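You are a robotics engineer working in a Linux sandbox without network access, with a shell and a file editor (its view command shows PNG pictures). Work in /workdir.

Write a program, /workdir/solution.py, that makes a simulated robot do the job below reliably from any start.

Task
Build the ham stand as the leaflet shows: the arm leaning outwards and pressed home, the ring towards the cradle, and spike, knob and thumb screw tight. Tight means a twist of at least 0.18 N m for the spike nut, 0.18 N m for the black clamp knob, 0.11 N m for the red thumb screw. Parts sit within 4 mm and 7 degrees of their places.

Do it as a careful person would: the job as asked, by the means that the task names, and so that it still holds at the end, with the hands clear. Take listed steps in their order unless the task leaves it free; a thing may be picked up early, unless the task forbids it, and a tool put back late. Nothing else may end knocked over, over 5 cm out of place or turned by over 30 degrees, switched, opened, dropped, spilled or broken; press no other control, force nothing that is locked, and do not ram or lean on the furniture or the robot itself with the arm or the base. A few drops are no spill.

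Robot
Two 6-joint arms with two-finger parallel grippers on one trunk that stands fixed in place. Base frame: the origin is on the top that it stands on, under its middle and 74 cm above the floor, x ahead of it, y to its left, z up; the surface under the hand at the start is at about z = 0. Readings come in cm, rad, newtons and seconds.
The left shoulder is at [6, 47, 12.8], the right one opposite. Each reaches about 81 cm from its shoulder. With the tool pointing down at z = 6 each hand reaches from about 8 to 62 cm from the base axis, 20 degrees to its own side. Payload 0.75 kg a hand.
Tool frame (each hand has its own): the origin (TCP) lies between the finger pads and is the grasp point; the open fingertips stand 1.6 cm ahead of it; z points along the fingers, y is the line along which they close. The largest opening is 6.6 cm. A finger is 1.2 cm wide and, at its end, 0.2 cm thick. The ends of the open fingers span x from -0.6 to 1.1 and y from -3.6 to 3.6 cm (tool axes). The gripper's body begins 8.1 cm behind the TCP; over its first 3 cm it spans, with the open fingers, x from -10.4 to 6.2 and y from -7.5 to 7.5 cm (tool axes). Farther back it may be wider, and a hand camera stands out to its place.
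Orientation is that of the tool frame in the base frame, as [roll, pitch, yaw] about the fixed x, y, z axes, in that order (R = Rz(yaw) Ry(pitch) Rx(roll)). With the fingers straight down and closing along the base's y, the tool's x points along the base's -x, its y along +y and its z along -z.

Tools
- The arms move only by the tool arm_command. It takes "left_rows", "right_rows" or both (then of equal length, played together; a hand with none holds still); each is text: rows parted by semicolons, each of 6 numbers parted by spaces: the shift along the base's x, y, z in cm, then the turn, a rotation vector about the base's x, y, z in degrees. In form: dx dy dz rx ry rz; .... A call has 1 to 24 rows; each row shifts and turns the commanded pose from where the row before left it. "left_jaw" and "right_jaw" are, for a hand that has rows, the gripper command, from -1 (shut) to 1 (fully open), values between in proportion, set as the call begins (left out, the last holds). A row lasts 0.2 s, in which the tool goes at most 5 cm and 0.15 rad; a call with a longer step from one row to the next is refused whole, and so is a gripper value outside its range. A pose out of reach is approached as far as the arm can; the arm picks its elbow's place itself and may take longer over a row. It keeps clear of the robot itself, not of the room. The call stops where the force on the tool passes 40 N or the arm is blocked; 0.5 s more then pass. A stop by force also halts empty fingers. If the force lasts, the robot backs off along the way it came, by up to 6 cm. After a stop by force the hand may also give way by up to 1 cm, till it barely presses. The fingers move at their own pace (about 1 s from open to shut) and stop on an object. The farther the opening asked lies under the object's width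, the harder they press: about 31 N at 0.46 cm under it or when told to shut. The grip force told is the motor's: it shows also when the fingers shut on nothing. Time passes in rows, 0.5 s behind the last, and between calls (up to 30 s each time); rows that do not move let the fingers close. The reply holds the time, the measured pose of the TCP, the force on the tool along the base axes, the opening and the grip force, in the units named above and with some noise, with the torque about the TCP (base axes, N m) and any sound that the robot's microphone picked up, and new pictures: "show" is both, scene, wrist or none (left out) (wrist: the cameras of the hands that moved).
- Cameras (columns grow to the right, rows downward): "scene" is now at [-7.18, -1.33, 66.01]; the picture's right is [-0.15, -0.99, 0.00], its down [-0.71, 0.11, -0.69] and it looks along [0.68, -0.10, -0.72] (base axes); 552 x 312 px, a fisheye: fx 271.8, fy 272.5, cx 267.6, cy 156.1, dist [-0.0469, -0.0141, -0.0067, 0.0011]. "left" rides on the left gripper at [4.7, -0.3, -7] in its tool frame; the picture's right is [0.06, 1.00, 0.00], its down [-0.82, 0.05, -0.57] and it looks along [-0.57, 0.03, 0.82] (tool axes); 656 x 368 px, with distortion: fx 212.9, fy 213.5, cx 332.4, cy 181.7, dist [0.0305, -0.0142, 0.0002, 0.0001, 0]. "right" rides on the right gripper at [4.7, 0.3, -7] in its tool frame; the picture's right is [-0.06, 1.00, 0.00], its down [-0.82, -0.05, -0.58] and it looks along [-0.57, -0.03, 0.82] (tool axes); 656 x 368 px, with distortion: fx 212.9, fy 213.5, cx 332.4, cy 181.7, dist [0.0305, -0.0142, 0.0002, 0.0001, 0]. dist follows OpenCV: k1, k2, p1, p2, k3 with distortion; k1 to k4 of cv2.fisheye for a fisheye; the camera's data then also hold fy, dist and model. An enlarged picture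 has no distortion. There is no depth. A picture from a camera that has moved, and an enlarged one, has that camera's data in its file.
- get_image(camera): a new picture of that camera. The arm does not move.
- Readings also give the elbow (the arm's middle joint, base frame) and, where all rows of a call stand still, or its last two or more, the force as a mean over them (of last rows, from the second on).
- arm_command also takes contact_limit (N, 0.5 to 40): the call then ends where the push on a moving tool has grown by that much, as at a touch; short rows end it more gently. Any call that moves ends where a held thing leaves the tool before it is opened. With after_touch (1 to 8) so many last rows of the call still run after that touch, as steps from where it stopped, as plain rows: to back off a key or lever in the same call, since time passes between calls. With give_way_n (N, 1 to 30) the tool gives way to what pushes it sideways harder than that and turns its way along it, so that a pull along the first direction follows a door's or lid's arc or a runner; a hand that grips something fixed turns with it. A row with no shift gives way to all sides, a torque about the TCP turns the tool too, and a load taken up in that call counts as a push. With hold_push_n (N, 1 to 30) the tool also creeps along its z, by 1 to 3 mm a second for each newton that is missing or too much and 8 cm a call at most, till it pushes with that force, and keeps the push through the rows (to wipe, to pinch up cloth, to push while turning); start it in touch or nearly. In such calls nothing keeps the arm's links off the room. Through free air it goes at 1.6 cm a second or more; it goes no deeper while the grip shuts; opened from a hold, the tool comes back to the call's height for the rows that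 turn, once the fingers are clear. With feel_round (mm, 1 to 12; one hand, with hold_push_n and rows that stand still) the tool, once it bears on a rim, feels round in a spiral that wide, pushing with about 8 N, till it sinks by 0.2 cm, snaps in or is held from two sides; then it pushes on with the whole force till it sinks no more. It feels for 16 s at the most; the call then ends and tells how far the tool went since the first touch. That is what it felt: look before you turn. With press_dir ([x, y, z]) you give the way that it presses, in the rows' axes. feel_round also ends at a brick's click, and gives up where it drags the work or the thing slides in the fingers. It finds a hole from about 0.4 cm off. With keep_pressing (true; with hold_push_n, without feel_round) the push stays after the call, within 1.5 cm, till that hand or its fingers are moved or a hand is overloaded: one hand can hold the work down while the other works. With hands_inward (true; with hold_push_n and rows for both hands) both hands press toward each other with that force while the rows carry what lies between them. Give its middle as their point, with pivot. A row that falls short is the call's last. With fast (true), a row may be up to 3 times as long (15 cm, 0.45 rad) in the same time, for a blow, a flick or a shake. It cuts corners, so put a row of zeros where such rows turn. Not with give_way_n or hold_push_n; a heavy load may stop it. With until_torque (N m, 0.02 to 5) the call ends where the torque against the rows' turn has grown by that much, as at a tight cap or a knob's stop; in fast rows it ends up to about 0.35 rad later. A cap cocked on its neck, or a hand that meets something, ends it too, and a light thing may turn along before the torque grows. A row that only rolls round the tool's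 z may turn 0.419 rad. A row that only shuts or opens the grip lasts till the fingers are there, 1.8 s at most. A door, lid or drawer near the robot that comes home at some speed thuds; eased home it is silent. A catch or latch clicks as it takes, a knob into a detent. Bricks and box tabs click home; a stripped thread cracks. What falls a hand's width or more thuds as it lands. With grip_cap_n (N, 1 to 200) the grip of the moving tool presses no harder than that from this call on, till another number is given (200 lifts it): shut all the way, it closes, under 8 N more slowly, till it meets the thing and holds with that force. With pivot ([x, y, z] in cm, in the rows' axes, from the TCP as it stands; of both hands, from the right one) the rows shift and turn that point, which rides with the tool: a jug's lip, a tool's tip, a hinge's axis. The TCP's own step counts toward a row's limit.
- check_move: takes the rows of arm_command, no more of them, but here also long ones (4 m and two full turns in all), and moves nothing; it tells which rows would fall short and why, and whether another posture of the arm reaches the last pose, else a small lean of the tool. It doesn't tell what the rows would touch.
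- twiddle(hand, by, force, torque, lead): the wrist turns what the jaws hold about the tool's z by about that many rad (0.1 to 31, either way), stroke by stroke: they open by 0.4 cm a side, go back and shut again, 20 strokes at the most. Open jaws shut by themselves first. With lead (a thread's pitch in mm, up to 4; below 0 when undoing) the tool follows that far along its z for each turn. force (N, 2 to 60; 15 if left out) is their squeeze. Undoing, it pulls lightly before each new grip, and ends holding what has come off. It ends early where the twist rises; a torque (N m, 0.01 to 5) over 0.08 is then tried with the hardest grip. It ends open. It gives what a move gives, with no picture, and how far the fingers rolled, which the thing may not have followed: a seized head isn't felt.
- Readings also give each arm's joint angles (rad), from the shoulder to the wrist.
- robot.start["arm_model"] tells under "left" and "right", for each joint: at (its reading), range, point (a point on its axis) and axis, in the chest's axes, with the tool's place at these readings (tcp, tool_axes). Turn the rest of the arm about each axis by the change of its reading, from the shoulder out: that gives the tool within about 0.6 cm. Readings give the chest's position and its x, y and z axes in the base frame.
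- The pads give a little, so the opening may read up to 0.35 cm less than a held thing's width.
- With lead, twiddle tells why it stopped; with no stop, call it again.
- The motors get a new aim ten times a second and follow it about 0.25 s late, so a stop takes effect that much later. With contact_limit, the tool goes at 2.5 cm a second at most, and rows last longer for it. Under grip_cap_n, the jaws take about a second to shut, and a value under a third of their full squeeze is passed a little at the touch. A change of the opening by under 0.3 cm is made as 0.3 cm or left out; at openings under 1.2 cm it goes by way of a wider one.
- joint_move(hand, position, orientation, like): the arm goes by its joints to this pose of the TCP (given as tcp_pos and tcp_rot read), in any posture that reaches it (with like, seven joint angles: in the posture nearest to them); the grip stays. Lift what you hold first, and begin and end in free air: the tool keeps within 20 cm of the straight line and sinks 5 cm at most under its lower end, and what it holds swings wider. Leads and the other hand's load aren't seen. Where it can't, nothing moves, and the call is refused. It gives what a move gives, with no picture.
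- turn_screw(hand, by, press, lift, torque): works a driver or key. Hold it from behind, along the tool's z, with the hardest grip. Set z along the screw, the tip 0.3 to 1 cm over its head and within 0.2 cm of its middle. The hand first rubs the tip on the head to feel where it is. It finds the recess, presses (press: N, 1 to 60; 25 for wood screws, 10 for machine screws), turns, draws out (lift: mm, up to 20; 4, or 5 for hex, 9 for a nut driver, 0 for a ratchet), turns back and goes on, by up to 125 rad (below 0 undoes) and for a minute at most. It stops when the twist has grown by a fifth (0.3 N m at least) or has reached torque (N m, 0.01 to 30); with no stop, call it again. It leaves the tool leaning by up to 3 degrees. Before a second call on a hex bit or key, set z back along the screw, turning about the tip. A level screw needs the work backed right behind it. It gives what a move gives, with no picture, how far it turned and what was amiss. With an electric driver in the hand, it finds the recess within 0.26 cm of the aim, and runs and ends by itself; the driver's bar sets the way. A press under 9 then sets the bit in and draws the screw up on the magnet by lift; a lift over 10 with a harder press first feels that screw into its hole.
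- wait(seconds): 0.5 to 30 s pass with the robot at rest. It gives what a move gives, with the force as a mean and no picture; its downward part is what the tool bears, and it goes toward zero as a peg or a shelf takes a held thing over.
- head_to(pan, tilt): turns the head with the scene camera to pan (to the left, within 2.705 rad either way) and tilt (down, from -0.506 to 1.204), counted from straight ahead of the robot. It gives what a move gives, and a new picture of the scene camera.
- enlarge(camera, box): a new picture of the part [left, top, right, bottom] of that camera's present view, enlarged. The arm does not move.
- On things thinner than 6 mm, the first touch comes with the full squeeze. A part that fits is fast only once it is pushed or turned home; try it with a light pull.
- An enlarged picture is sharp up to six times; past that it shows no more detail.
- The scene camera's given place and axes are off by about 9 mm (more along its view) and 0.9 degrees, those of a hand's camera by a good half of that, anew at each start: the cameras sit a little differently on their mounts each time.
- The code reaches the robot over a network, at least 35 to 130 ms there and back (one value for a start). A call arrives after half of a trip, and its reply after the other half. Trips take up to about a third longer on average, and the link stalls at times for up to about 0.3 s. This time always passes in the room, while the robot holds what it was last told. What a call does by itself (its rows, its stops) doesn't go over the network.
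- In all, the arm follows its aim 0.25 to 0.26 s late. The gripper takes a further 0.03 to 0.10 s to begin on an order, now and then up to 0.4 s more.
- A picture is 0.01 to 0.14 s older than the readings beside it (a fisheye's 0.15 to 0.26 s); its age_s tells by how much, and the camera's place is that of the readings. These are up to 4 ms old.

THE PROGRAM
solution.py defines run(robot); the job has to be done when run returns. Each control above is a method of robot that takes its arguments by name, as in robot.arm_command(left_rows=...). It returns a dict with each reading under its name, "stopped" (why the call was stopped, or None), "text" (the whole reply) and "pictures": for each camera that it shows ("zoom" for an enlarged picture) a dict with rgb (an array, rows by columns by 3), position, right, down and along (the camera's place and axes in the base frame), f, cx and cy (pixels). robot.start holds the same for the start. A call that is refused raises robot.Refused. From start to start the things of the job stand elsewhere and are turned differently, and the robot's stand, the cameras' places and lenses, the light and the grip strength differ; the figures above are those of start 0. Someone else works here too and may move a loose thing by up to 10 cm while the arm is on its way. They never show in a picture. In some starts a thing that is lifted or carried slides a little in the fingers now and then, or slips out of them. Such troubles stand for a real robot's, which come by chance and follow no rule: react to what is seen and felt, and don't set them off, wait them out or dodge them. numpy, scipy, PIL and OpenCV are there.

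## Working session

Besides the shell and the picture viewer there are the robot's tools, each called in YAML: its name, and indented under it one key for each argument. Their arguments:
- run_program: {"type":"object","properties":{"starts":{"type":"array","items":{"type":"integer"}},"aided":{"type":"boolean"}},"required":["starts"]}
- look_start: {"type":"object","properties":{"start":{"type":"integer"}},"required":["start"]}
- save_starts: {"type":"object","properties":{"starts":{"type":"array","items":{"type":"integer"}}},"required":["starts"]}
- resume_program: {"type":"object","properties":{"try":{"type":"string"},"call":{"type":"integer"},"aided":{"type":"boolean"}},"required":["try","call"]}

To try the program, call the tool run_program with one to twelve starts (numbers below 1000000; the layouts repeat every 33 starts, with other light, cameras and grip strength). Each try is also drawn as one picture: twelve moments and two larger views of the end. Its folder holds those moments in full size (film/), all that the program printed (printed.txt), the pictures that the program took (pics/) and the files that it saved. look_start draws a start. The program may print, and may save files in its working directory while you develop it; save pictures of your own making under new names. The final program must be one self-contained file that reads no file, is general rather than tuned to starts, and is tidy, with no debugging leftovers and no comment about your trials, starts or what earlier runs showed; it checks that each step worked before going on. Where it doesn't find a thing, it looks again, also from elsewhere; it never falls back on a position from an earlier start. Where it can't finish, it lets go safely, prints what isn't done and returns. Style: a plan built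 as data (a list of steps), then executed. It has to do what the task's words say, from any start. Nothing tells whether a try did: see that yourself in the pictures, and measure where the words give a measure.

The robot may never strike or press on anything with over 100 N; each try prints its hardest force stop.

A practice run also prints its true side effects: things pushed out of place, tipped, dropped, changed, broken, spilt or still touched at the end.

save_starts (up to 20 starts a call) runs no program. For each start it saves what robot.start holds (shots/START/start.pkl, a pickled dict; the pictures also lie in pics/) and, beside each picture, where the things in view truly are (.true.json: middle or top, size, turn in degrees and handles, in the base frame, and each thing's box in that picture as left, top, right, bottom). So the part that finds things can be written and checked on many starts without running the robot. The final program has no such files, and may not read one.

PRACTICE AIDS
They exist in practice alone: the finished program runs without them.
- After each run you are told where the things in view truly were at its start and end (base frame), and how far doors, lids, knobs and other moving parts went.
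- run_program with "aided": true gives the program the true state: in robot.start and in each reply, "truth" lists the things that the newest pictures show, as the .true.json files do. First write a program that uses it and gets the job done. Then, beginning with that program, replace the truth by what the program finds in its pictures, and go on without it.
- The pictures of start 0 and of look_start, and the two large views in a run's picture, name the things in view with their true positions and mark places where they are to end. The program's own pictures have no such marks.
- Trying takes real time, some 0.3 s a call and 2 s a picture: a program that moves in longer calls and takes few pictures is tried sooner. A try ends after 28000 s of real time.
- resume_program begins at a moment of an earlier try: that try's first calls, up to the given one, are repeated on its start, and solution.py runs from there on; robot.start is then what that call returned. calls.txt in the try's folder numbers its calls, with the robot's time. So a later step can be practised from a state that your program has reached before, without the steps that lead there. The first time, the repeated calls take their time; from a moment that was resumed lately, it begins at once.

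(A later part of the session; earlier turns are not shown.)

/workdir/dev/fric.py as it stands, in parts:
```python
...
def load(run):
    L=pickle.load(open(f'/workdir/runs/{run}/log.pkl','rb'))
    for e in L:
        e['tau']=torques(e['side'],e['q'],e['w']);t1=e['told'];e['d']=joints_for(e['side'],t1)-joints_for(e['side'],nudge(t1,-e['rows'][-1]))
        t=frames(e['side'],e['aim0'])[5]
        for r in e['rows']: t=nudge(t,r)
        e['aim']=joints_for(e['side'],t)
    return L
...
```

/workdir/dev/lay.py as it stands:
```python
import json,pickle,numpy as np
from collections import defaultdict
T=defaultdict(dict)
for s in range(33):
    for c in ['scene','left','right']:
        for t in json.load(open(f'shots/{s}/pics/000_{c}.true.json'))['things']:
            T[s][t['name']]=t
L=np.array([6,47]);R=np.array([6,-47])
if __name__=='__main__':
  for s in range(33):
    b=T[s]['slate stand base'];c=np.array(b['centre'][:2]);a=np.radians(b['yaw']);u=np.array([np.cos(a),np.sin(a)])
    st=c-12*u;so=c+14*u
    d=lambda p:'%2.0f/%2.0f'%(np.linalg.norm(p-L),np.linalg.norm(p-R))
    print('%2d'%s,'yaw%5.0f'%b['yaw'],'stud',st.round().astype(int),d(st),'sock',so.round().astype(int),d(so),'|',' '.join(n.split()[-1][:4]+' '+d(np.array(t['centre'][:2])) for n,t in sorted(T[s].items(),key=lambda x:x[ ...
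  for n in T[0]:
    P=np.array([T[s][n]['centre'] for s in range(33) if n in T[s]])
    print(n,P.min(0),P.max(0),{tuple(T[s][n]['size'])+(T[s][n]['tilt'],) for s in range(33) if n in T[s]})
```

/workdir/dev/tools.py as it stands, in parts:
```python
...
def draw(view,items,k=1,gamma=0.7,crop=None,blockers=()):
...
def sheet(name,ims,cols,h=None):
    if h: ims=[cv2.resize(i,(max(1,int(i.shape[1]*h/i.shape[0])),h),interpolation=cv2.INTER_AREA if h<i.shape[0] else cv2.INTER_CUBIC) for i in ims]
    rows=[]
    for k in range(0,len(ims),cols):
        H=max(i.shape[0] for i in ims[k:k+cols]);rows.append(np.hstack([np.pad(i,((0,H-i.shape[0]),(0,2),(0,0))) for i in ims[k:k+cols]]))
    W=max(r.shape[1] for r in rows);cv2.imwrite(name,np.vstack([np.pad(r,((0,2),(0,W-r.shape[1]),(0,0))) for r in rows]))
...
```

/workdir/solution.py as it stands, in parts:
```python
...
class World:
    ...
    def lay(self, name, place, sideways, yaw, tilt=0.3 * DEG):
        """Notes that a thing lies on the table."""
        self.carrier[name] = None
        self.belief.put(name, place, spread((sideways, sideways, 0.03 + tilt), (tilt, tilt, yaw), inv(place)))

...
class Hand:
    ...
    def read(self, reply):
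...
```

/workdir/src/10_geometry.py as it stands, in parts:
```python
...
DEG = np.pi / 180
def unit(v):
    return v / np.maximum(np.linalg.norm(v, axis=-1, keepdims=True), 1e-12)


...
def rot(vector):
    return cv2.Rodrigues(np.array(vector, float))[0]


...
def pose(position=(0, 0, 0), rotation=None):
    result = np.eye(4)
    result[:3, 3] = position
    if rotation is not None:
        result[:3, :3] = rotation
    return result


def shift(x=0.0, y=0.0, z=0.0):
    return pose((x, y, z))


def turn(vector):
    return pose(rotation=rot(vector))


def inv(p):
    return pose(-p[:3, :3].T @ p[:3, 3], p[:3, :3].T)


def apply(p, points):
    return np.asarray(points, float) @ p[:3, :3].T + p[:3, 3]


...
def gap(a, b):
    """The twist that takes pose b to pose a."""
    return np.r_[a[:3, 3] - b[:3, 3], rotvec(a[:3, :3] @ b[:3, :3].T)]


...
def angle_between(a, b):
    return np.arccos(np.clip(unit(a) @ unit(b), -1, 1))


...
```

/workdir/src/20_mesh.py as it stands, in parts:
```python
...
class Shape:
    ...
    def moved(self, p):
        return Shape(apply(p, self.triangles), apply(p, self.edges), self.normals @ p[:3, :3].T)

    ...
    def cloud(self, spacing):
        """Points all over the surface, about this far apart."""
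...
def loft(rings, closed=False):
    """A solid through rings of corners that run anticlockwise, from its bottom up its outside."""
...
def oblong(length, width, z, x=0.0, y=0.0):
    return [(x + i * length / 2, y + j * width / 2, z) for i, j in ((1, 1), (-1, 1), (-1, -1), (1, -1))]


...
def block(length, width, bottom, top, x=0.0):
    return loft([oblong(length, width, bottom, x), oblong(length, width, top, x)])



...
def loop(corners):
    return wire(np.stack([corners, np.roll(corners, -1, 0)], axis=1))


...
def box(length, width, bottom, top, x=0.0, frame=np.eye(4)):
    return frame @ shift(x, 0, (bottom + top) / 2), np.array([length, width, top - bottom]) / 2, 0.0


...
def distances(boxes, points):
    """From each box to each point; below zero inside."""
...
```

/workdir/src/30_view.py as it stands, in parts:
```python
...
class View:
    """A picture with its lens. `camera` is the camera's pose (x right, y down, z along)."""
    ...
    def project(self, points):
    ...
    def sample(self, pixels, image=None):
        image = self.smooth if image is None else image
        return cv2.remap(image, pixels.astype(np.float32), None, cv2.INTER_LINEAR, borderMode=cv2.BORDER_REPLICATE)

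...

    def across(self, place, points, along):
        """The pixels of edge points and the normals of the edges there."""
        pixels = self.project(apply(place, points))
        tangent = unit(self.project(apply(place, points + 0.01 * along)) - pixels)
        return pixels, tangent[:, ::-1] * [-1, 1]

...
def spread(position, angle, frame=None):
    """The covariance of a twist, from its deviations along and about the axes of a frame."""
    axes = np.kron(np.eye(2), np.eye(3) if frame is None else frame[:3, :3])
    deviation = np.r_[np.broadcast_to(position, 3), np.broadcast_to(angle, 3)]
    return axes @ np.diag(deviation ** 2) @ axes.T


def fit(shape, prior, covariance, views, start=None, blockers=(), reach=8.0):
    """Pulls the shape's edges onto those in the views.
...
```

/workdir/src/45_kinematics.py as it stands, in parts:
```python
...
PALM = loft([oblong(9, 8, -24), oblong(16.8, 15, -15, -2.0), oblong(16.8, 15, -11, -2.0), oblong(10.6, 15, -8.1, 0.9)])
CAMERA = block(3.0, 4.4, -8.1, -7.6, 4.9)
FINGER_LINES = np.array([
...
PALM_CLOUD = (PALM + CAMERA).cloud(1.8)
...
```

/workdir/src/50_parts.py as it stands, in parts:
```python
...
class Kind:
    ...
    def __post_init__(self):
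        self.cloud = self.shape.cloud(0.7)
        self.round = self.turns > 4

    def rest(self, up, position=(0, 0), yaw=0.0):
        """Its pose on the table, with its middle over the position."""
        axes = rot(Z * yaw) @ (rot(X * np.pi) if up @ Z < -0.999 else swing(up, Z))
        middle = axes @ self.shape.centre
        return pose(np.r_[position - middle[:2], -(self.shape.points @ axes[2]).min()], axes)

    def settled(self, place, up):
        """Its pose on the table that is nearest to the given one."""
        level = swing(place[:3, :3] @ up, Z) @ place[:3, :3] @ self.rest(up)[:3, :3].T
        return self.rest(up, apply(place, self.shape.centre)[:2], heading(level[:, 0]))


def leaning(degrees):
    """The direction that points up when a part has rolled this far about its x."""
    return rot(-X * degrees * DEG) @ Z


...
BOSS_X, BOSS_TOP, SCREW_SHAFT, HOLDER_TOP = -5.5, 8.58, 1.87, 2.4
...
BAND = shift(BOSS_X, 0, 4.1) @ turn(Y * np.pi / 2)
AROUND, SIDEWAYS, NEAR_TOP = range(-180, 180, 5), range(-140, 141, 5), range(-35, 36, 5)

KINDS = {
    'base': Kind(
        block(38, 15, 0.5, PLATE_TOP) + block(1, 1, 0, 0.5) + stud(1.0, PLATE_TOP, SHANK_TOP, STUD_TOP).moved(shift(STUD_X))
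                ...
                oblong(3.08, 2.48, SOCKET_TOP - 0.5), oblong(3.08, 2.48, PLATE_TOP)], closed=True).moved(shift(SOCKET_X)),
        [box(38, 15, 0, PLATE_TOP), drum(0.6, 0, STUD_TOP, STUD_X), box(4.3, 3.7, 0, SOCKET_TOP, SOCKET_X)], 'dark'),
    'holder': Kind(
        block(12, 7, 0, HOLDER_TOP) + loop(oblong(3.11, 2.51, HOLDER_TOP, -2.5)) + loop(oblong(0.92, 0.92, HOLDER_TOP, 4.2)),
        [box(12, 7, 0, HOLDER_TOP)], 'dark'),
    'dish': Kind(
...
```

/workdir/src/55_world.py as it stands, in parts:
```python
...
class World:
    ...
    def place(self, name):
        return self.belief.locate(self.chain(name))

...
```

```bash
cd /workdir; cat dev/top.py; cat runs/010_start0/solution.py | tail -45; cat > tmp/t.py <<'E'
exec(open('/workdir/dev/tools.py').read())
ims=[]
for s in (0,2,8,14):
    d=pickle.load(open(f'runs/010_start{s}/survey.pkl','rb'))
    print(d.keys(), [t['rgb'].shape for t in d['tiles']], [round(t['f']) for t in d['tiles']])
    ims.append(d['raw']['rgb'][...,::-1])
sheet('tmp/a.png',ims,2)
exec(open('dev/lay.py').read().split('if __name__')[0])
print([(T[s]['leaflet']['centre'][:2],T[s]['leaflet']['yaw']) for s in range(33)])
print([(T[s]['small parts holder']['centre'][:2],T[s]['small parts holder']['yaw']) for s in range(33) if 'small parts holder' in T[s]])
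E
python tmp/t.py
```

```text
exec(open('/workdir/dev/tools.py').read())
import json
def truth(s): return {t['name'].split()[-1]: t for c in ('scene', 'left', 'right') for t in json.load(open(f'/workdir/shots/{s}/pics/000_{c}.true.json'))['things']}
def top(T,k=2.2):
    im=np.full((int(85*k),int(150*k),3),255,'uint8');px=lambda p:(int((75-p[1])*k),int((75-p[0])*k))
    for s in SIDES:
        cv2.circle(im,px(shoulder(s)),int(10*k),(0,0,0),1);cv2.circle(im,px(shoulder(s)),int(55*k),(200,200,200),1)
    for n,t in T.items():
        a=np.radians(t['yaw']);c=np.array(t['centre'][:2]);R=rot(Z*a)[:2,:2]
        if n=='leaflet': P=np.array(oblong(42,19.3,0))[:,:2]@R.T+c
        else:
            kd=KINDS[n];up=Z if t['tilt']<45 else leaning(102) if n=='screw' else Y
            P=cv2.convexHull(apply(kd.rest(up,c,a),kd.cloud)[:,:2].astype('f4'))[:,0]
        cv2.polylines(im,[np.array([px(p) for p in P])],True,(0,0,200) if n in('screw',) else (0,0,0),1)
        if n=='base': cv2.circle(im,px(c-11*R[:,0]),3,(255,0,0),-1);cv2.drawMarker(im,px(c+13.5*R[:,0]),(0,128,0),3,6)
        else: cv2.putText(im,n[:2],px(c+[2,-2]),0,.35,(200,0,200),1)
    return im
if __name__=='__main__':
    sheet('tmp/a.png',[label(top(truth(s)),str(s)) for s in range(33)],5)
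        rows.append(np.r_[p-p0,np.degrees(logm(R@R0.T))]);p0,R0=p,R
    b.cmd[h]=(p0,R0)
    for i in range(0,len(rows),24):
        r=b.call('arm_command',**{h+'_rows':';'.join(' '.join('%.4f'%v for v in q) for q in rows[i:i+24])},**kw)
        if r['stopped']: print('STOP',r['stopped']); break
    return r
def travel(b,h,p,R,**kw):
    q0=ik(h,*b.cmd[h]);q1=ik(h,np.array(p,float),R)
    n=1
    while True:
        P=[fk(h,q0+(q1-q0)*k/n) for k in range(n+1)]
        if all(np.linalg.norm(a[0]-c[0])<3.5 and np.linalg.norm(logm(a[1]@c[1].T))<0.14 for a,c in zip(P,P[1:])): break
        n+=1
    return play(b,h,P[1:],**kw)
def okq(q): return q is not None and abs(q[6])<3.0 and -1.75<q[1]<1.18 and .3<q[3]<3.05 and q[5]<2.15 and abs(q[4])<3
CAL=1
def run(robot):
    b=Bot(robot); D={}
    for h in('left','right'):
        s=SIDE[h];a=np.radians(-65*s)
        travel(b,h,[6+25*np.cos(a),-47*s+25*np.sin(a),25],down(np.degrees(a)+180))
    r=b.call('head_to',pan=0,tilt=1.05);pic=r['pictures']['scene'];T=truth(r);D['raw']=pic;D['truth']=T;D['reply']=r['text']
    D['tiles']=[]
    for y in(-48,-16,16,48):
        u=proj(pic,np.array([[x,y+dy,0.] for x in(2,66) for dy in(-14,14)]))
        lo=u.min(0);hi=u.max(0)
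        D['tiles'].append(b.call('enlarge',camera='scene',box=[int(max(0,lo[0])),int(max(0,lo[1])),int(min(552,hi[0])),int(min(312,hi[1]))])['pictures']['zoom'])
    D['zoom']={}
    for n,t in T.items():
        if n!='leaflet': D['zoom'][n]=zoom(b,'scene',pic,t['centre'],max(11,max(t['size'])*.6+2))
    D['wrist']=[]
    if CAL:
        rng=np.random.default_rng(0);c=np.array(T['base']['centre'])
        for h in('left','right'):
            s=SIDE[h];home=b.cmd[h];n=0
            while n<18:
                p=np.r_[c[:2]+rng.uniform(-20,20,2),rng.uniform(13,30)];pan=np.degrees(np.arctan2(p[1]+47*s,p[0]-6))
                R=down(rng.uniform(0,360));R=rv(np.r_[rng.normal(0,.35 if n%2 else 0,2),0])@R;q=ik(h,p,R)
                if not okq(q) or not okq(ik(h,p*[1,1,0]+[0,0,max(20,p[2])],R)) or q[5]<.4 or p[0]>40 or p[0]<18 or R[2,2]>-.7: continue
                e=p+R@[4.7,0,-7];X=(c-e)@R;d=X@[-.57,0,.82]
                if d<12 or abs(X[1]/d)>.5 or not -.4<X@[-.82,0,-.57]/d<0.05: continue
                b.go(h,b.cmd[h][0]*[1,1,0]+[0,0,max(20,b.cmd[h][0][2])])
                travel(b,h,p*[1,1,0]+[0,0,max(20,p[2])],R);r=b.go(h,p,hold=2,show='wrist');D['wrist'].append((h,r,b.cmd[h]));n+=1
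            b.go(h,b.cmd[h][0]*[1,1,0]+[0,0,max(20,b.cmd[h][0][2])]);travel(b,h,*home)
    pickle.dump(D,open('survey.pkl','wb'))
dict_keys(['raw', 'truth', 'reply', 'tiles', 'zoom', 'wrist']) [(552, 552, 3), (552, 552, 3), (552, 552, 3), (552, 552, 3)] [613, 698, 697, 611]
dict_keys(['raw', 'truth', 'reply', 'tiles', 'zoom', 'wrist']) [(552, 552, 3), (552, 552, 3), (552, 552, 3), (552, 552, 3)] [613, 698, 697, 611]
dict_keys(['raw', 'truth', 'reply', 'tiles', 'zoom', 'wrist']) [(552, 552, 3), (552, 552, 3), (552, 552, 3), (552, 552, 3)] [613, 698, 697, 611]
dict_keys(['raw', 'truth', 'reply', 'tiles', 'zoom', 'wrist']) [(552, 552, 3), (552, 552, 3), (552, 552, 3), (552, 552, 3)] [614, 698, 697, 615]Traceback (most recent call last):
  File "/workdir/tmp/t.py", line 9, in <module>
    print([(T[s]['leaflet']['centre'][:2],T[s]['leaflet']['yaw']) for s in range(33)])
            ~~~~^^^^^^^^^^^
KeyError: 'leaflet'
```

View /workdir/tmp/a.png

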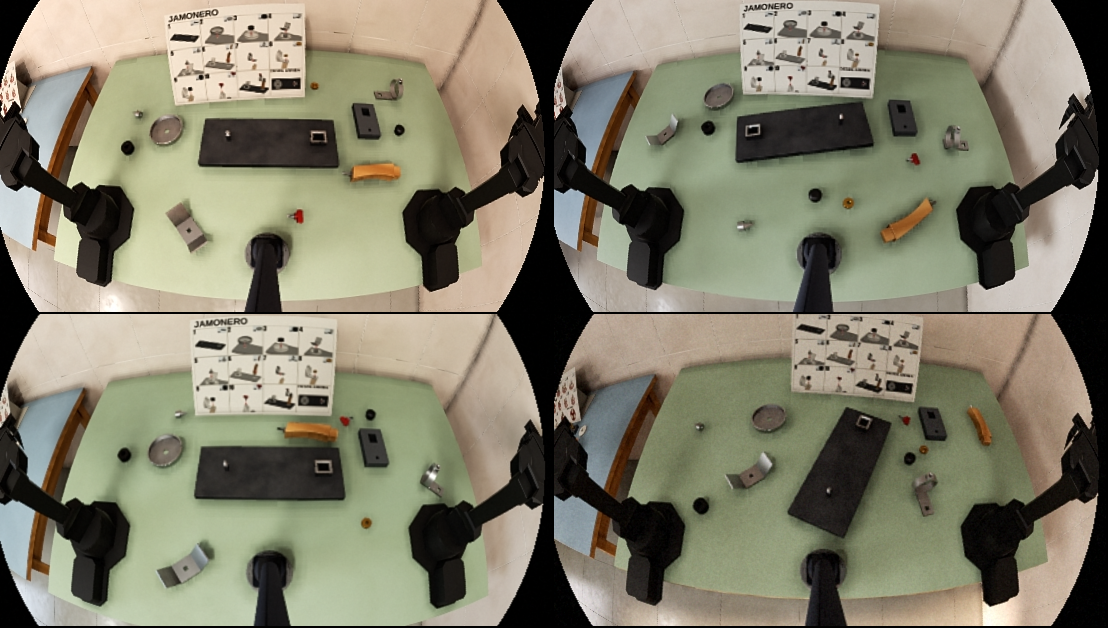

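```bash
cd /workdir; python dev/lay.py | tail -12 | cut -c1-150; cat > tmp/t.py <<'E'
exec(open('dev/lay.py').read().split('if __name__')[0])
print([(s,T[s]['leaflet']['centre'][:2],T[s]['leaflet']['yaw']) if 'leaflet' in T[s] else (s,None) for s in range(33)])
print([(T[s]['small parts holder']['centre'][:2],T[s]['small parts holder']['yaw']) for s in range(33) if 'small parts holder' in T[s]][:12])
print([(s,len(T[s])) for s in range(33) if len(T[s])<12])
E
python tmp/t.py; cat dev/shapefit.py | head -50; cat dev/refit2.py
```

```text
slate stand base [ 21.3 -15.    3.3] [43.6  8.1  3.3] {(38.0, 15.0, 6.5, 0)}
steel drip dish [16.   8.9  1. ] [59.5 53.6  1. ] {(10.9, 10.9, 1.9, 0)}
black spacer [ 7.1 -1.6  1. ] [60.3 54.2  1. ] {(4.2, 4.2, 2.0, 0)}
steel ham cradle [  0.5 -15.1   2.1] [55.  50.5  2.1] {(5.0, 12.4, 4.2, 0)}
hoof ring [  8.4 -57.8   4.3] [54.  -9.6  4.3] {(8.7, 7.0, 8.6, 0)}
thick brass washer [ 12.1 -64.2   0.5] [59.9 -0.1  0.5] {(2.7, 2.7, 0.9, 0)}
spike nut [ 7.  -0.3  1.3] [61.6 55.5  1.3] {(2.6, 2.6, 4.0, 90)}
wooden stand arm [  8.1 -64.    1.7] [61.5  5.1  2.1] {(6.4, 3.4, 17.2, 90), (6.4, 3.4, 17.2, 80)}
black clamp knob [ 11.9 -58.2   1.4] [58.1  1.1  1.4] {(3.4, 3.4, 2.8, 0)}
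red thumb screw [ 10.  -56.    0.9] [61.7 -5.6  0.9] {(3.4, 1.7, 4.0, 102)}
small parts holder [ 34.5 -45.    1.2] [ 44.8 -25.    1.2] {(12.0, 7.0, 2.4, 0)}
leaflet [ 55.2 -21.9  13.3] [67.  16.3 13.3] {(42.0, 19.3, 26.5, 0)}
[(0, [56.7, 10.4], -86.0), (1, [64.7, -12.0], -84.0), (2, [58.6, 3.5], -94.0), (3, [66.5, -1.8], -92.0), (4, [59.0, -6.7], -91.0), (5, [59.6, -13.3], -95.0), (6, [65.8, -12.9], -88.0), (7, [65.6, -21.9], -91.0), (8, [56.1, 2.2], -90.0), (9, [56.3, 16.3], -85.0), (10, [60.9, 4.1], -84.0), (11, None), (12, [65.2, 6.6], -88.0), (13, [60.5, -7.3], -93.0), (14, [65.7, -10.9], -95.0), (15, [65.1, -7.3], -91.0), (16, [64.8, -1.2], -97.0), (17, [63.7, -1.8], -95.0), (18, [66.8, 2.0], -92.0), (19, [60.2, 7.4], -83.0), (20, [55.7, 1.8], -86.0), (21, [60.2, -6.0], -95.0), (22, [61.7, 2.2], -92.0), (23, [60.4, -6.1], -95.0), (24, [57.5, 11.4], -90.0), (25, [67.0, -10.9], -88.0), (26, [63.3, -15.9], -87.0), (27, [65.5, -13.3], -87.0), (28, [64.7, 2.2], -90.0), (29, [55.2, -0.7], -84.0), (30, [65.7, -1.4], -90.0), (31, [63.0, 6.0], -91.0), (32, [67.0, 10.4], -91.0)]
[([39.5, -30.0], 180.0), ([44.5, -45.0], 180.0), ([39.5, -25.0], 180.0), ([44.5, -35.0], -180.0), ([44.8, -33.2], -178.0), ([39.5, -40.0], 180.0), ([44.5, -35.0], 180.0), ([44.5, -45.0], 180.0), ([34.5, -30.0], 180.0), ([39.5, -25.0], 180.0), ([44.5, -25.0], 180.0), ([44.5, -45.0], -180.0)]
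[(11, 11)]
exec(open('/workdir/dev/tools.py').read())
import os
def cradle(p):
    s=loft([oblong(5,2*p['half'],0),oblong(5,2*p['half'],p['t']),oblong(p['hole'],p['hole'],p['t']),oblong(p['hole'],p['hole'],0)],True)
    w=block(5,p['L'],-p['tw'],0).moved(shift(0,p['y0'],p['z0'])@turn(X*p['a'])@shift(0,p['L']/2,0))
    return s+w+w.moved(turn(Z*np.pi))
def arm(p):
    s=loft([oblong(p['tl']-2*p['c'],p['tw']-2*p['c'],-p['th']),oblong(p['tl'],p['tw'],p['c']-p['th']),oblong(p['tl'],p['tw'],0)])
    r=[]
    for t in np.linspace(0,1,11):
        lo=p['a0']*(1-t)+p['a1']*t+p['a2']*4*t*(1-t);hi=p['b0']*(1-t)+p['b1']*t+p['b2']*4*t*(1-t)
        r.append(oblong(hi-lo,p['w']*(1-t)+p['w1']*t+p['w2']*4*t*(1-t),t*p['H'],(hi+lo)/2))
    top=p['top']
    return s+loft(r)+(block(p['n'],p['n'],p['H'],p['H']+p['nh'])+lathe([(p['sr'],p['H']+p['nh']),(p['sr'],top-.22),(p['tip'],top)],16)).moved(shift(p['sx']))
def ring(p):
    s=loft([oblong(8.7,p['w'],0,p['cx']),oblong(8.7,p['w'],p['t'],p['cx']),oblong(p['hole'],p['hole'],p['t']),oblong(p['hole'],p['hole'],0)],True)
    b=lathe([(3.5,-p['b']),(3.5,p['b']),(p['ri'],p['b']),(p['ri'],-p['b'])],36,True).moved(shift(p['rx'],0,p['rz'])@turn(Y*np.pi/2))
    return s+b+lathe([(p['br'],p['rz']+3.3),(p['br'],p['top']),(p['ch'],p['top']),(p['hr'],p['top']-p['ch']+p['hr']),(p['hr'],p['rz']+3.3)],24,True).moved(shift(p['rx']))
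def stud(p):
    return block(p['n'],p['n'],p['H'],p['s'])+lathe([(p['r'],p['s']),(p['r'],6.5-p['c']),(p['tip'],6.5)],20)
def socket(p):
    return loft([oblong(p['l'],p['w'],p['H']),oblong(p['l'],p['w'],p['top']),oblong(p['il']+2*p['c'],p['iw']+2*p['c'],p['top']),oblong(p['il'],p['iw'],p['top']-p['cz']),oblong(p['il'],p['iw'],p['H'])],True)
def base(p): return block(38,15,0,p['H'])+stud(p).moved(shift(p['x0']))+socket(p).moved(shift(p['x1']))
def screw(p):
    c=p['c'];l=3.4;w=p['w'];z0=p['z0']
    def ro(l,w,z): return [(i*(l/2-a),j*(w/2-b),z) for i,j,o in((1,1,1),(-1,1,-1),(-1,-1,1),(1,-1,-1)) for a,b in [(0,c),(c,0)][::o]]
    return loft([ro(l-c,w-c,z0),ro(l,w,z0+c),ro(l,w,p['top']-c),ro(l-c,w-c,p['top'])])+lathe([(p['cr'],p['z1']),(p['cr'],z0)],24)+lathe([(p['tip'],0),(p['r'],p['tc']),(p['r'],p['z1'])],16)
M={
'dish':(lambda p:lathe([(p['r0'],0),(5.45,p['h']),(p['ri'],p['h']),(p['rj'],p['t']),(p['r'],p['t']),(p['r'],0)],48,True),dict(h=1.9,ri=5.1,rj=4.8,r0=5.1,t=.3,r=.78)),
'spacer':(lambda p:lathe([(2.1,0),(2.1,p['h']),(p['c'],p['h']),(p['r'],p['h']-p['c']+p['r']),(p['r'],0)],36,True),dict(h=2.0,c=.87,r=.76)),
'washer':(lambda p:lathe([(1.35,0),(1.35,p['h']),(p['c'],p['h']),(p['r'],p['h']-p['c']+p['r']),(p['r'],0)],36,True),dict(h=.9,c=.55,r=.45)),
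'knob':(lambda p:lathe([(p['r0'],0),(p['r1'],p['z1']),(1.7,p['z2']),(1.7,p['z3']),(p['r4'],p['z4']),(p['r5'],p['h'])]),dict(r0=1.5,r1=1.6,z1=.9,z2=1.5,z3=2.1,r4=1.5,z4=2.55,r5=1.1,h=2.8)),
'nut':(lambda p:lathe([(p['c'],0),(1.28,0),(1.28,p['h']),(p['r'],p['h']),(p['tip'],p['top']),(0.001,p['top']),(0.001,1),(.4,1),(.4,.15)],24,True),dict(c=.55,h=1.6,r=.9,tip=.08,top=4.0)),
'cradle':(cradle,dict(half=2.4,t=.5,hole=1.06,L=5.,tw=.4,y0=2.35,z0=.5,a=.8)),
'arm':(arm,dict(tl=3.04,tw=2.4,th=2.3,c=.2,a0=-2.15,a1=.7,a2=-.13,b0=2.15,b1=4.4,b2=-.9,w=3.3,H=12.3,n=1.2,nh=.59,sx=2.5,w1=3.1,w2=0.01,top=15.1,sr=.4,tip=.22)),
'ring':(ring,dict(w=3.,cx=-2.75,t=.6,hole=1.1,b=1.,ri=3.1,rx=-5.6,rz=4.0,br=.95,top=8.6,ch=.55,hr=.4)),
'screw':(screw,dict(c=.2,w=1.2,z0=2.5,top=4.,cr=.85,z1=1.8,tip=.22,r=.4,tc=.3)),
'holder':(lambda p:block(12,7,0,2.4)+loft([oblong(p['a']+.01,p['aw']+.01,2.401,p['x0']),oblong(p['a'],p['aw'],2.401,p['x0']),oblong(p['a'],p['aw'],2.39,p['x0'])],True)+loft([oblong(p['b']+.01,p['b']+.01,2.401,p['x1']),oblong(p['b'],p['b'],2.401,p['x1']),oblong(p['b'],p['b'],2.39,p['x1'])],True),dict(a=3.1,aw=2.5,b=.95,x0=-2.5,x1=4.2)),
'base':(base,dict(H=2.,n=1.,s=4.9,r=.4,c=.3,tip=.22,x0=-11.,x1=13.5,l=4.4,w=3.8,top=4.2,il=3.,iw=2.4,cz=.25)|{'c':.25}),
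}
def data(n):
    out=[]
    for run,s in(('006_start0',0),('008_start31',31)):
        T={t['name'].split()[-1]:t for t in json.load(open(f'/workdir/shots/{s}/pics/000_scene.true.json'))['things']}
        for nm in([n] if n!='base' else['stud','socket']):
          for f in sorted(glob.glob(f'/workdir/runs/{run}/{nm}?.pkl')):
            if n=='knob' and s==0: continue
            o=pickle.load(open(f,'rb'));t=T.get(n) or o[2]
            out.append((View(o[0]),t,f))
    return out
exec(open('/workdir/dev/shapefit.py').read().rsplit("if __name__",1)[0])
RUNS=['014_start9','018_start8']
_data=data
def data(n):
    out=_data(n)
    for run in RUNS:
        for f in sorted(glob.glob(f'runs/{run}/v*_{n}.pkl')):
            v,d,w=saved(f);v.block=w.shapes(n);o=v.outline
            v.outline=lambda s,p,b=(),count=350,o=o,v=v: o(s,p,v.block,count)
            out.append((v,d,f))
    return out
_init=init
def init(n,S,v,t):
    if 'place' not in t: return _init(n,S,v,t)
    G=[t['place']]+([t['place']@shift(-1.6)@turn(-Y*.34)@shift(1.6)] if n=='ring' else [])
    G+=seek(S,G,v,1.)
    return max([fit(S,g,spread(.5,3*DEG),[v],reach=r) for g in G for r in(3,8)],key=lambda b:b[2])
```

```bash
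cd /workdir; cat > tmp/t.py <<'E'
exec(open('/workdir/dev/tools.py').read())
ims=[]
for s in (0,2,8,14):
    d=pickle.load(open(f'runs/010_start{s}/survey.pkl','rb'));v=View(d['raw']);t=d['truth']['leaflet'];print(t)
    f=pose(np.r_[t['centre'][:2],0],rot(Z*(t['yaw']+90)*DEG))
    best=[]
    for x0,x1,z1 in product((-9.6,-8.6,-7.6),(2,4,6,8,9.6),(25,26.5)):
        S=loop([(x0,-21,0.3),(x0,21,0.3),(x1,21,z1),(x1,-21,z1)])
        p,c,sup=fit(S,f,spread((.7,.7,.3),(.003,.003,.01)),[v],reach=5);best.append((round(sup,2),x0,x1,z1,gap(p,f).round(2)))
    best.sort(key=lambda b:-b[0]);print(*best[:3],sep='\n');_,x0,x1,z1,_=best[0]
    ims.append(draw(v,[(loop([(x0,-21,0.3),(x0,21,0.3),(x1,21,z1),(x1,-21,z1)]),f)],2,1.,20))
sheet('tmp/a.png',ims,4)
E
python tmp/t.py
```

```text
Traceback (most recent call last):
  File "/workdir/tmp/t.py", line 4, in <module>
    d=pickle.load(open(f'runs/010_start{s}/survey.pkl','rb'));v=View(d['raw']);t=d['truth']['leaflet'];print(t)
                                                                                 ~~~~~~~~~~^^^^^^^^^^^
KeyError: 'leaflet'
```

View /workdir/tmp/a.png

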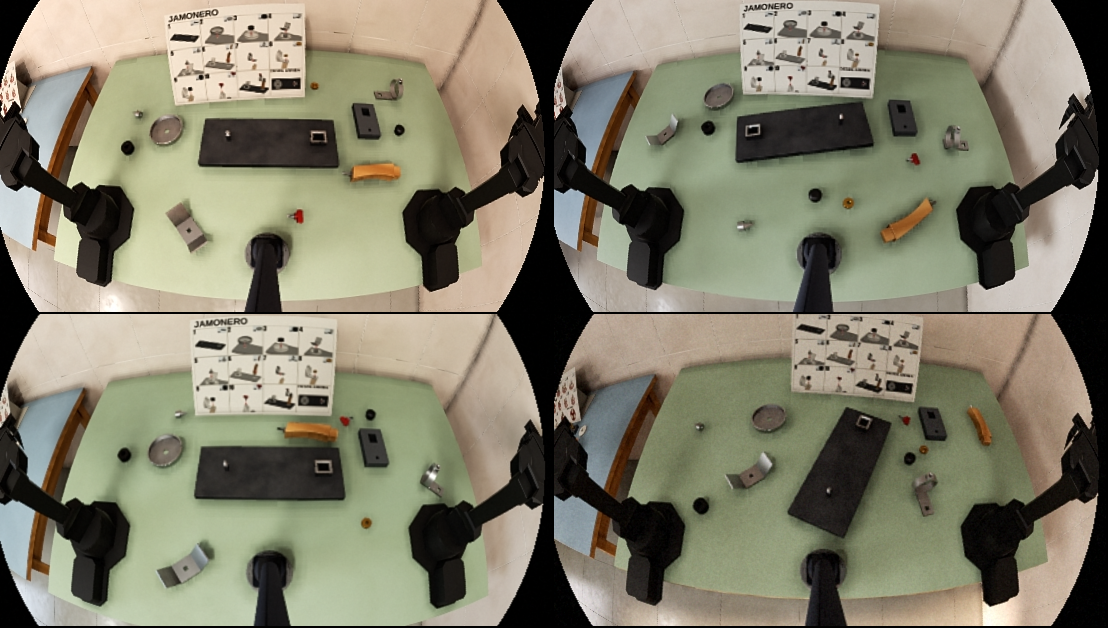

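```bash
cd /workdir; cat >> dev/tools.py <<'E'
def truth(s): return {t['name'].split()[-1]: t for c in ('scene', 'left', 'right') for t in json.load(open(f'/workdir/shots/{s % 33}/pics/000_{c}.true.json'))['things']}
E
sed -i "s/t=d\['truth'\]\['leaflet'\];print(t)/t=truth(s)['leaflet']/" tmp/t.py; python tmp/t.py
```

```text
(np.float64(0.76), -9.6, 4, 26.5, array([ 1.33, -0.54,  0.01, -0.  ,  0.  ,  0.  ]))
(np.float64(0.76), -7.6, 6, 26.5, array([-0.57, -0.67, -0.06, -0.  ,  0.  ,  0.  ]))
(np.float64(0.75), -9.6, 2, 25, array([ 1.55, -0.49, -0.24,  0.  ,  0.  , -0.01]))
(np.float64(0.86), -9.6, 6, 26.5, array([ 0.72,  0.92,  0.61, -0.  , -0.  ,  0.01]))
(np.float64(0.86), -7.6, 8, 26.5, array([-1.16,  1.04,  0.51, -0.  , -0.  ,  0.01]))
(np.float64(0.84), -8.6, 8, 26.5, array([-0.23,  0.92,  0.58,  0.  , -0.  ,  0.01]))
(np.float64(0.76), -8.6, 6, 26.5, array([-0.95, -0.72,  1.39, -0.  , -0.  ,  0.  ]))
(np.float64(0.71), -8.6, 9.6, 26.5, array([ 0.06, -1.52,  0.31,  0.  , -0.  , -0.01]))
(np.float64(0.7), -9.6, 6, 26.5, array([ 0.93, -1.28,  0.44, -0.  , -0.  , -0.  ]))
(np.float64(0.84), -9.6, 6, 26.5, array([-0.17, -0.51,  0.28,  0.  , -0.  , -0.  ]))
(np.float64(0.84), -9.6, 8, 26.5, array([-0.49, -0.53,  0.57,  0.  , -0.  , -0.  ]))
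(np.float64(0.84), -8.6, 9.6, 26.5, array([-1.4 , -0.5 ,  0.5 ,  0.  , -0.  , -0.01]))
```

```bash
cd /workdir
cat > src/70_survey.py <<'E'


# ---------------------------------------------------------------- finding things

class Chart(View):
    """Pictures taken from one point, redrawn as a single view straight down onto the table."""
    SCALE = 8       # pixels for each cm

    def __init__(self, views, low, high):
        eye = views[0].eye
        x, y = (np.arange(top, bottom, -1 / self.SCALE) for top, bottom in zip(high, low))
        ground = np.dstack([*np.meshgrid(x, y, indexing='ij'), np.zeros((len(x), len(y)))])
        rgb, self.seen = np.zeros(ground.shape, np.uint8), np.zeros(ground.shape[:2], bool)
        for view in views:
            pixels = view.project(ground)
            inside = view.inside(pixels, 1) & (unit(ground - eye) @ view.camera[:3, 2] > 0.47)
            rgb[inside] = view.sample(pixels, view.rgb)[inside]
            self.seen |= inside
        super().__init__(dict(rgb=rgb, f=eye[2] * self.SCALE, cx=(high[1] - eye[1]) * self.SCALE,
                              cy=(high[0] - eye[0]) * self.SCALE, position=eye, right=-Y, down=-X, along=-Z))
        self.source, self.mount = views[0].source, views[0].mount + [inv(views[0].camera) @ self.camera]
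        self.ground = ground

    def point(self, pixel, height=0.0):
        """Where the ray through a pixel has this height."""
        ray = self.camera[:3, :3] @ np.r_[(pixel - self.middle) / self.focal, 1]
        return self.eye + ray * (height - self.eye[2]) / ray[2]
E
cat > tmp/t.py <<'E'
exec(open('/workdir/dev/tools.py').read())
ims=[]
for s in (0,2,8,14):
    d=pickle.load(open(f'runs/010_start{s}/survey.pkl','rb'));V=[View(p) for p in [d['raw']]+d['tiles']]
    for v in V: v.source='scene';v.mount=[]
    c=Chart(V,(-18,-88),(84,80));L=np.log(c.smooth+6)
    core=(np.abs(c.ground[...,0]-30)<25)&(np.abs(c.ground[...,1])<45)
    F=np.dstack([L[...,0]-L[...,1],L[...,2]-L[...,1],L.mean(2)]);t=np.median(F[core],0);F-=t;print(s,t,np.percentile(F[core],[20,80],axis=0).ravel())
    im=np.clip(128+F[...,[1,2,0]]*[250,0,300],0,255).astype('uint8')
    if s in(0,14): ims+=[c.rgb[...,::-1],im]
    for n,q in d['truth'].items():
        u=c.project(np.array(q['centre'])).astype(int);r=int(min(q['size'][:2])*4+8);P=F[u[1]-r:u[1]+r,u[0]-r:u[0]+r].reshape(-1,3);P=P[(np.hypot(P[:,0],P[:,1])>.12)|(P[:,2]<-.7)]
        if s in (2,14): print('   ',n,np.percentile(P,[15,50,85],axis=0).T.round(2).tolist())
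sheet('tmp/a.png',ims,2,440)
E
python tmp/t.py
```

```text
0 [-0.008 -0.232  5.1  ] [-0.006 -0.041 -0.857  0.136  0.116  0.143]
2 [-0.069 -0.191  4.955] [-0.009 -0.032 -0.853  0.115  0.133  0.11 ]
    base [[0.12, 0.13, 0.14], [0.17, 0.18, 0.2], [-1.09, -0.98, -0.88]]
    dish [[0.08, 0.17, 0.18], [0.08, 0.11, 0.14], [-0.76, -0.24, -0.08]]
    spacer [[-0.03, 0.13, 0.24], [-0.07, 0.07, 0.13], [-2.44, -1.78, -1.46]]
    cradle [[0.11, 0.2, 0.21], [0.07, 0.09, 0.1], [-0.59, -0.22, -0.17]]
    ring [[0.11, 0.14, 0.17], [0.07, 0.11, 0.13], [-0.41, -0.0, 0.08]]
    washer [[0.18, 0.48, 0.54], [-1.23, -0.9, -0.31], [-0.83, -0.73, -0.56]]
    nut [[0.03, 0.12, 0.14], [-0.07, 0.1, 0.17], [-0.78, -0.14, 0.18]]
    arm [[0.39, 0.5, 0.55], [-0.58, -0.55, -0.38], [-0.41, -0.33, -0.26]]
    knob [[0.02, 0.14, 0.21], [-0.08, 0.07, 0.16], [-1.86, -1.68, -0.92]]
    screw [[0.12, 1.4, 1.72], [-0.12, -0.06, 0.07], [-1.38, -1.17, -0.64]]
8 [-0.072 -0.224  5.025] [-0.012 -0.035 -0.887  0.112  0.134  0.121]
14 [-0.049 -0.255  4.805] [-0.009 -0.022 -0.825  0.121  0.114  0.111]
    base [[0.13, 0.16, 0.18], [0.16, 0.19, 0.22], [-1.23, -1.12, -1.01]]
    dish [[0.11, 0.19, 0.21], [0.09, 0.12, 0.18], [-0.63, -0.17, -0.06]]
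    spacer [[-0.0, 0.18, 0.31], [-0.09, 0.06, 0.16], [-2.33, -1.96, -1.45]]
    cradle [[0.14, 0.2, 0.21], [0.09, 0.11, 0.13], [-0.64, -0.12, -0.1]]
    ring [[0.1, 0.18, 0.21], [0.06, 0.11, 0.15], [-0.72, -0.32, -0.1]]
    washer [[0.21, 0.51, 0.63], [-1.33, -0.94, -0.31], [-1.19, -0.82, -0.55]]
    nut [[0.05, 0.11, 0.18], [0.06, 0.12, 0.23], [-0.29, -0.11, 0.44]]
    arm [[0.5, 0.57, 0.6], [-0.77, -0.66, -0.51], [-1.04, -0.81, -0.4]]
    knob [[-0.02, 0.17, 0.31], [-0.07, 0.06, 0.17], [-2.28, -2.03, -1.17]]
    screw [[0.08, 0.66, 1.93], [-0.08, 0.0, 0.13], [-1.62, -1.05, -0.47]]
```

View /workdir/tmp/a.png

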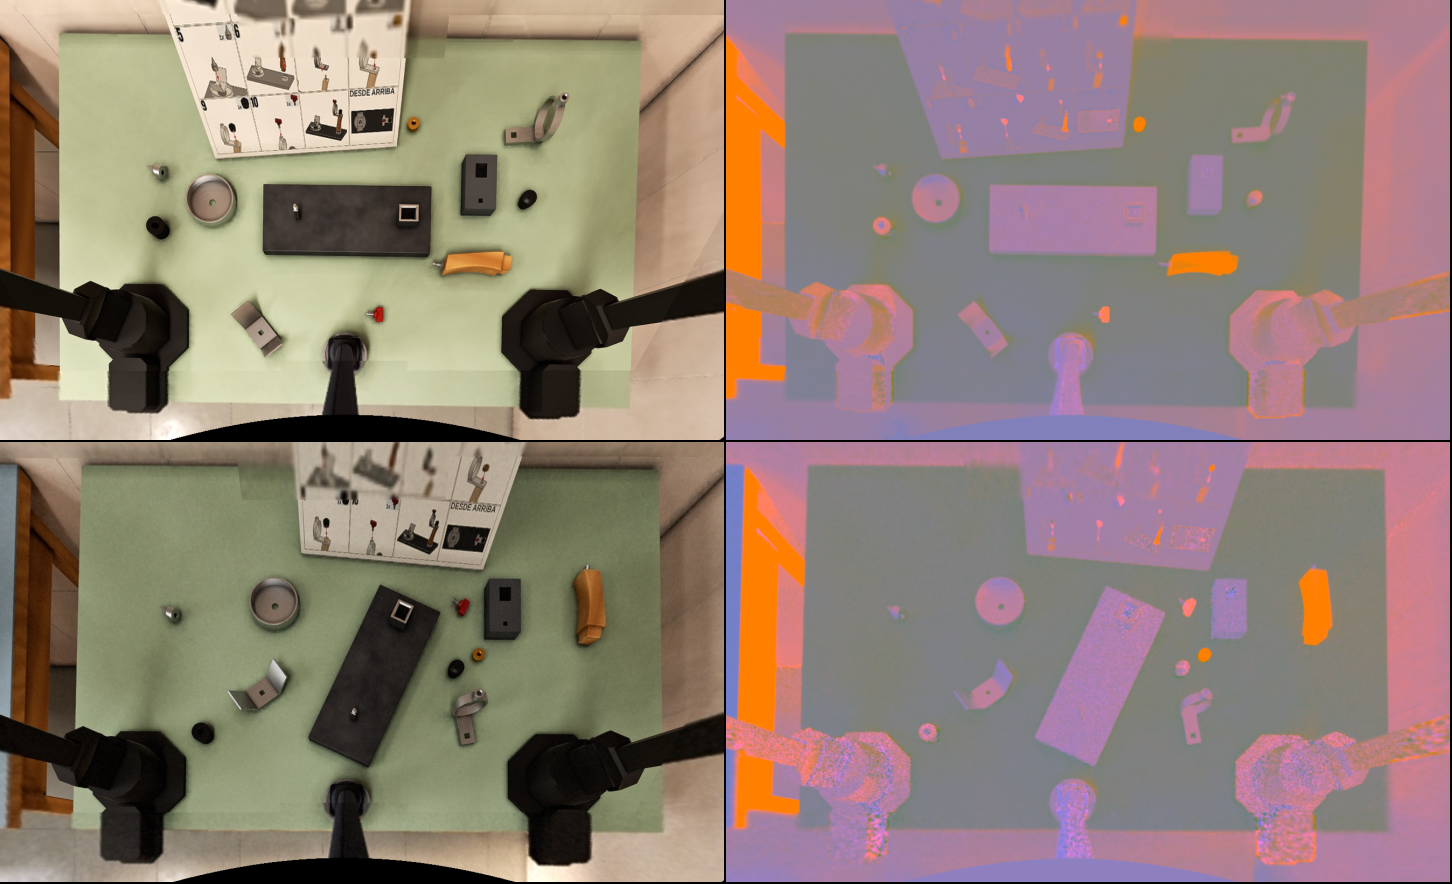

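```bash
cd /workdir; python - <<'E'
import re
p='src/50_parts.py';s=open(p).read()
s=s.replace("""KINDS = {
    'base'""","""BOARD = shift(-9.6) @ turn(Y * 30 * DEG)

KINDS = {
    'leaflet': Kind(
        block(0.3, 42, 0.2, 30.5).moved(BOARD), [box(2, 43, 0, 31, 0.7, BOARD), box(8, 43, 0, 20, 6)], 'any'),
    'base'""").replace("AROUND, SIDEWAYS, NEAR_TOP = range(-180, 180, 5), range(-140, 141, 5), range(-35, 36, 5)\n\n","AROUND, SIDEWAYS, NEAR_TOP = range(-180, 180, 5), range(-140, 141, 5), range(-35, 36, 5)\n")
s=s.replace("'wood'","'gold'").replace("'brass'","'gold'")
s=s.replace("""        [box(12, 7, 0, HOLDER_TOP)], 'dark'),""","""        [box(12, 7, 0, HOLDER_TOP)], 'grey'),""").replace("SOCKET_X)], 'dark'),","SOCKET_X)], 'grey'),").replace("'steel'","'grey'").replace("'dark'","'black'")
s=s.replace("""        self.cloud = self.shape.cloud(0.7)
""","""        self.cloud = self.shape.cloud(max(0.7, self.shape.radius / 14))
        self.grasps = [grasp for grasp in self.grasps if distances(self.boxes, apply(grasp.tool, PALM_CLOUD)).min() > 1.5]
""")
s=s.replace("""    def settled(self, place, up):
        \"\"\"Its pose on the table that is nearest to the given one.\"\"\"
        level""","""    def lying(self, place):
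        \"\"\"Which of its directions would point up if it were let go in this pose.\"\"\"
        up = place[2, :3]
        up = np.array([0, np.hypot(*up[:2]), up[2]]) if self.round else up * [1, np.sign(up[1]) if self.turns == 2 else 1, 1]
        return min(self.rests, key=lambda rest: angle_between(rest, up))

    def settled(self, place, up):
        \"\"\"Its pose on the table that is nearest to the given one.\"\"\"
        level""")
open(p,'w').write(s)
p='src/45_kinematics.py';s=open(p).read()
s=s.replace("CAMERA = block(3.0, 4.4, -8.1, -7.6, 4.9)","CAMERA = loft([oblong(3.0, 4.4, -8.1, 4.9), oblong(1.6, 4.4, -6.8, 5.0)])")
open(p,'w').write(s)
p='src/30_view.py';s=open(p).read()
s=s.replace("""    def across(self, place""","""    def silhouette(self, shape, corner=(0, 0), size=None):
        \"\"\"The pixels that a shape covers, in a window of the picture.\"\"\"
        mask = np.zeros(size or (self.height, self.width), np.uint8)
        triangles = shape.triangles[apply(inv(self.camera), shape.triangles)[..., 2].min(axis=1) > 2]
        for triangle in np.round(16 * (self.project(triangles) - corner)).astype(np.int32):
            cv2.fillConvexPoly(mask, triangle, 1, shift=4)
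        return mask

    def across(self, place""")
open(p,'w').write(s)
E
python - <<'E'
exec(open('/workdir/dev/tools.py').read())
print(leaning(103), KINDS['screw'].rest(leaning(103))[:3], len(KINDS['arm'].grasps), [len(k.grasps) for k in KINDS.values()])
E
```

```text
[ 0.     0.974 -0.225] [[ 1.     0.     0.     0.   ]
 [ 0.    -0.225 -0.974  1.978]
 [ 0.     0.974 -0.225  1.405]] 104 [0, 0, 0, 60, 228, 60, 228, 104, 30, 228, 144, 432]
```

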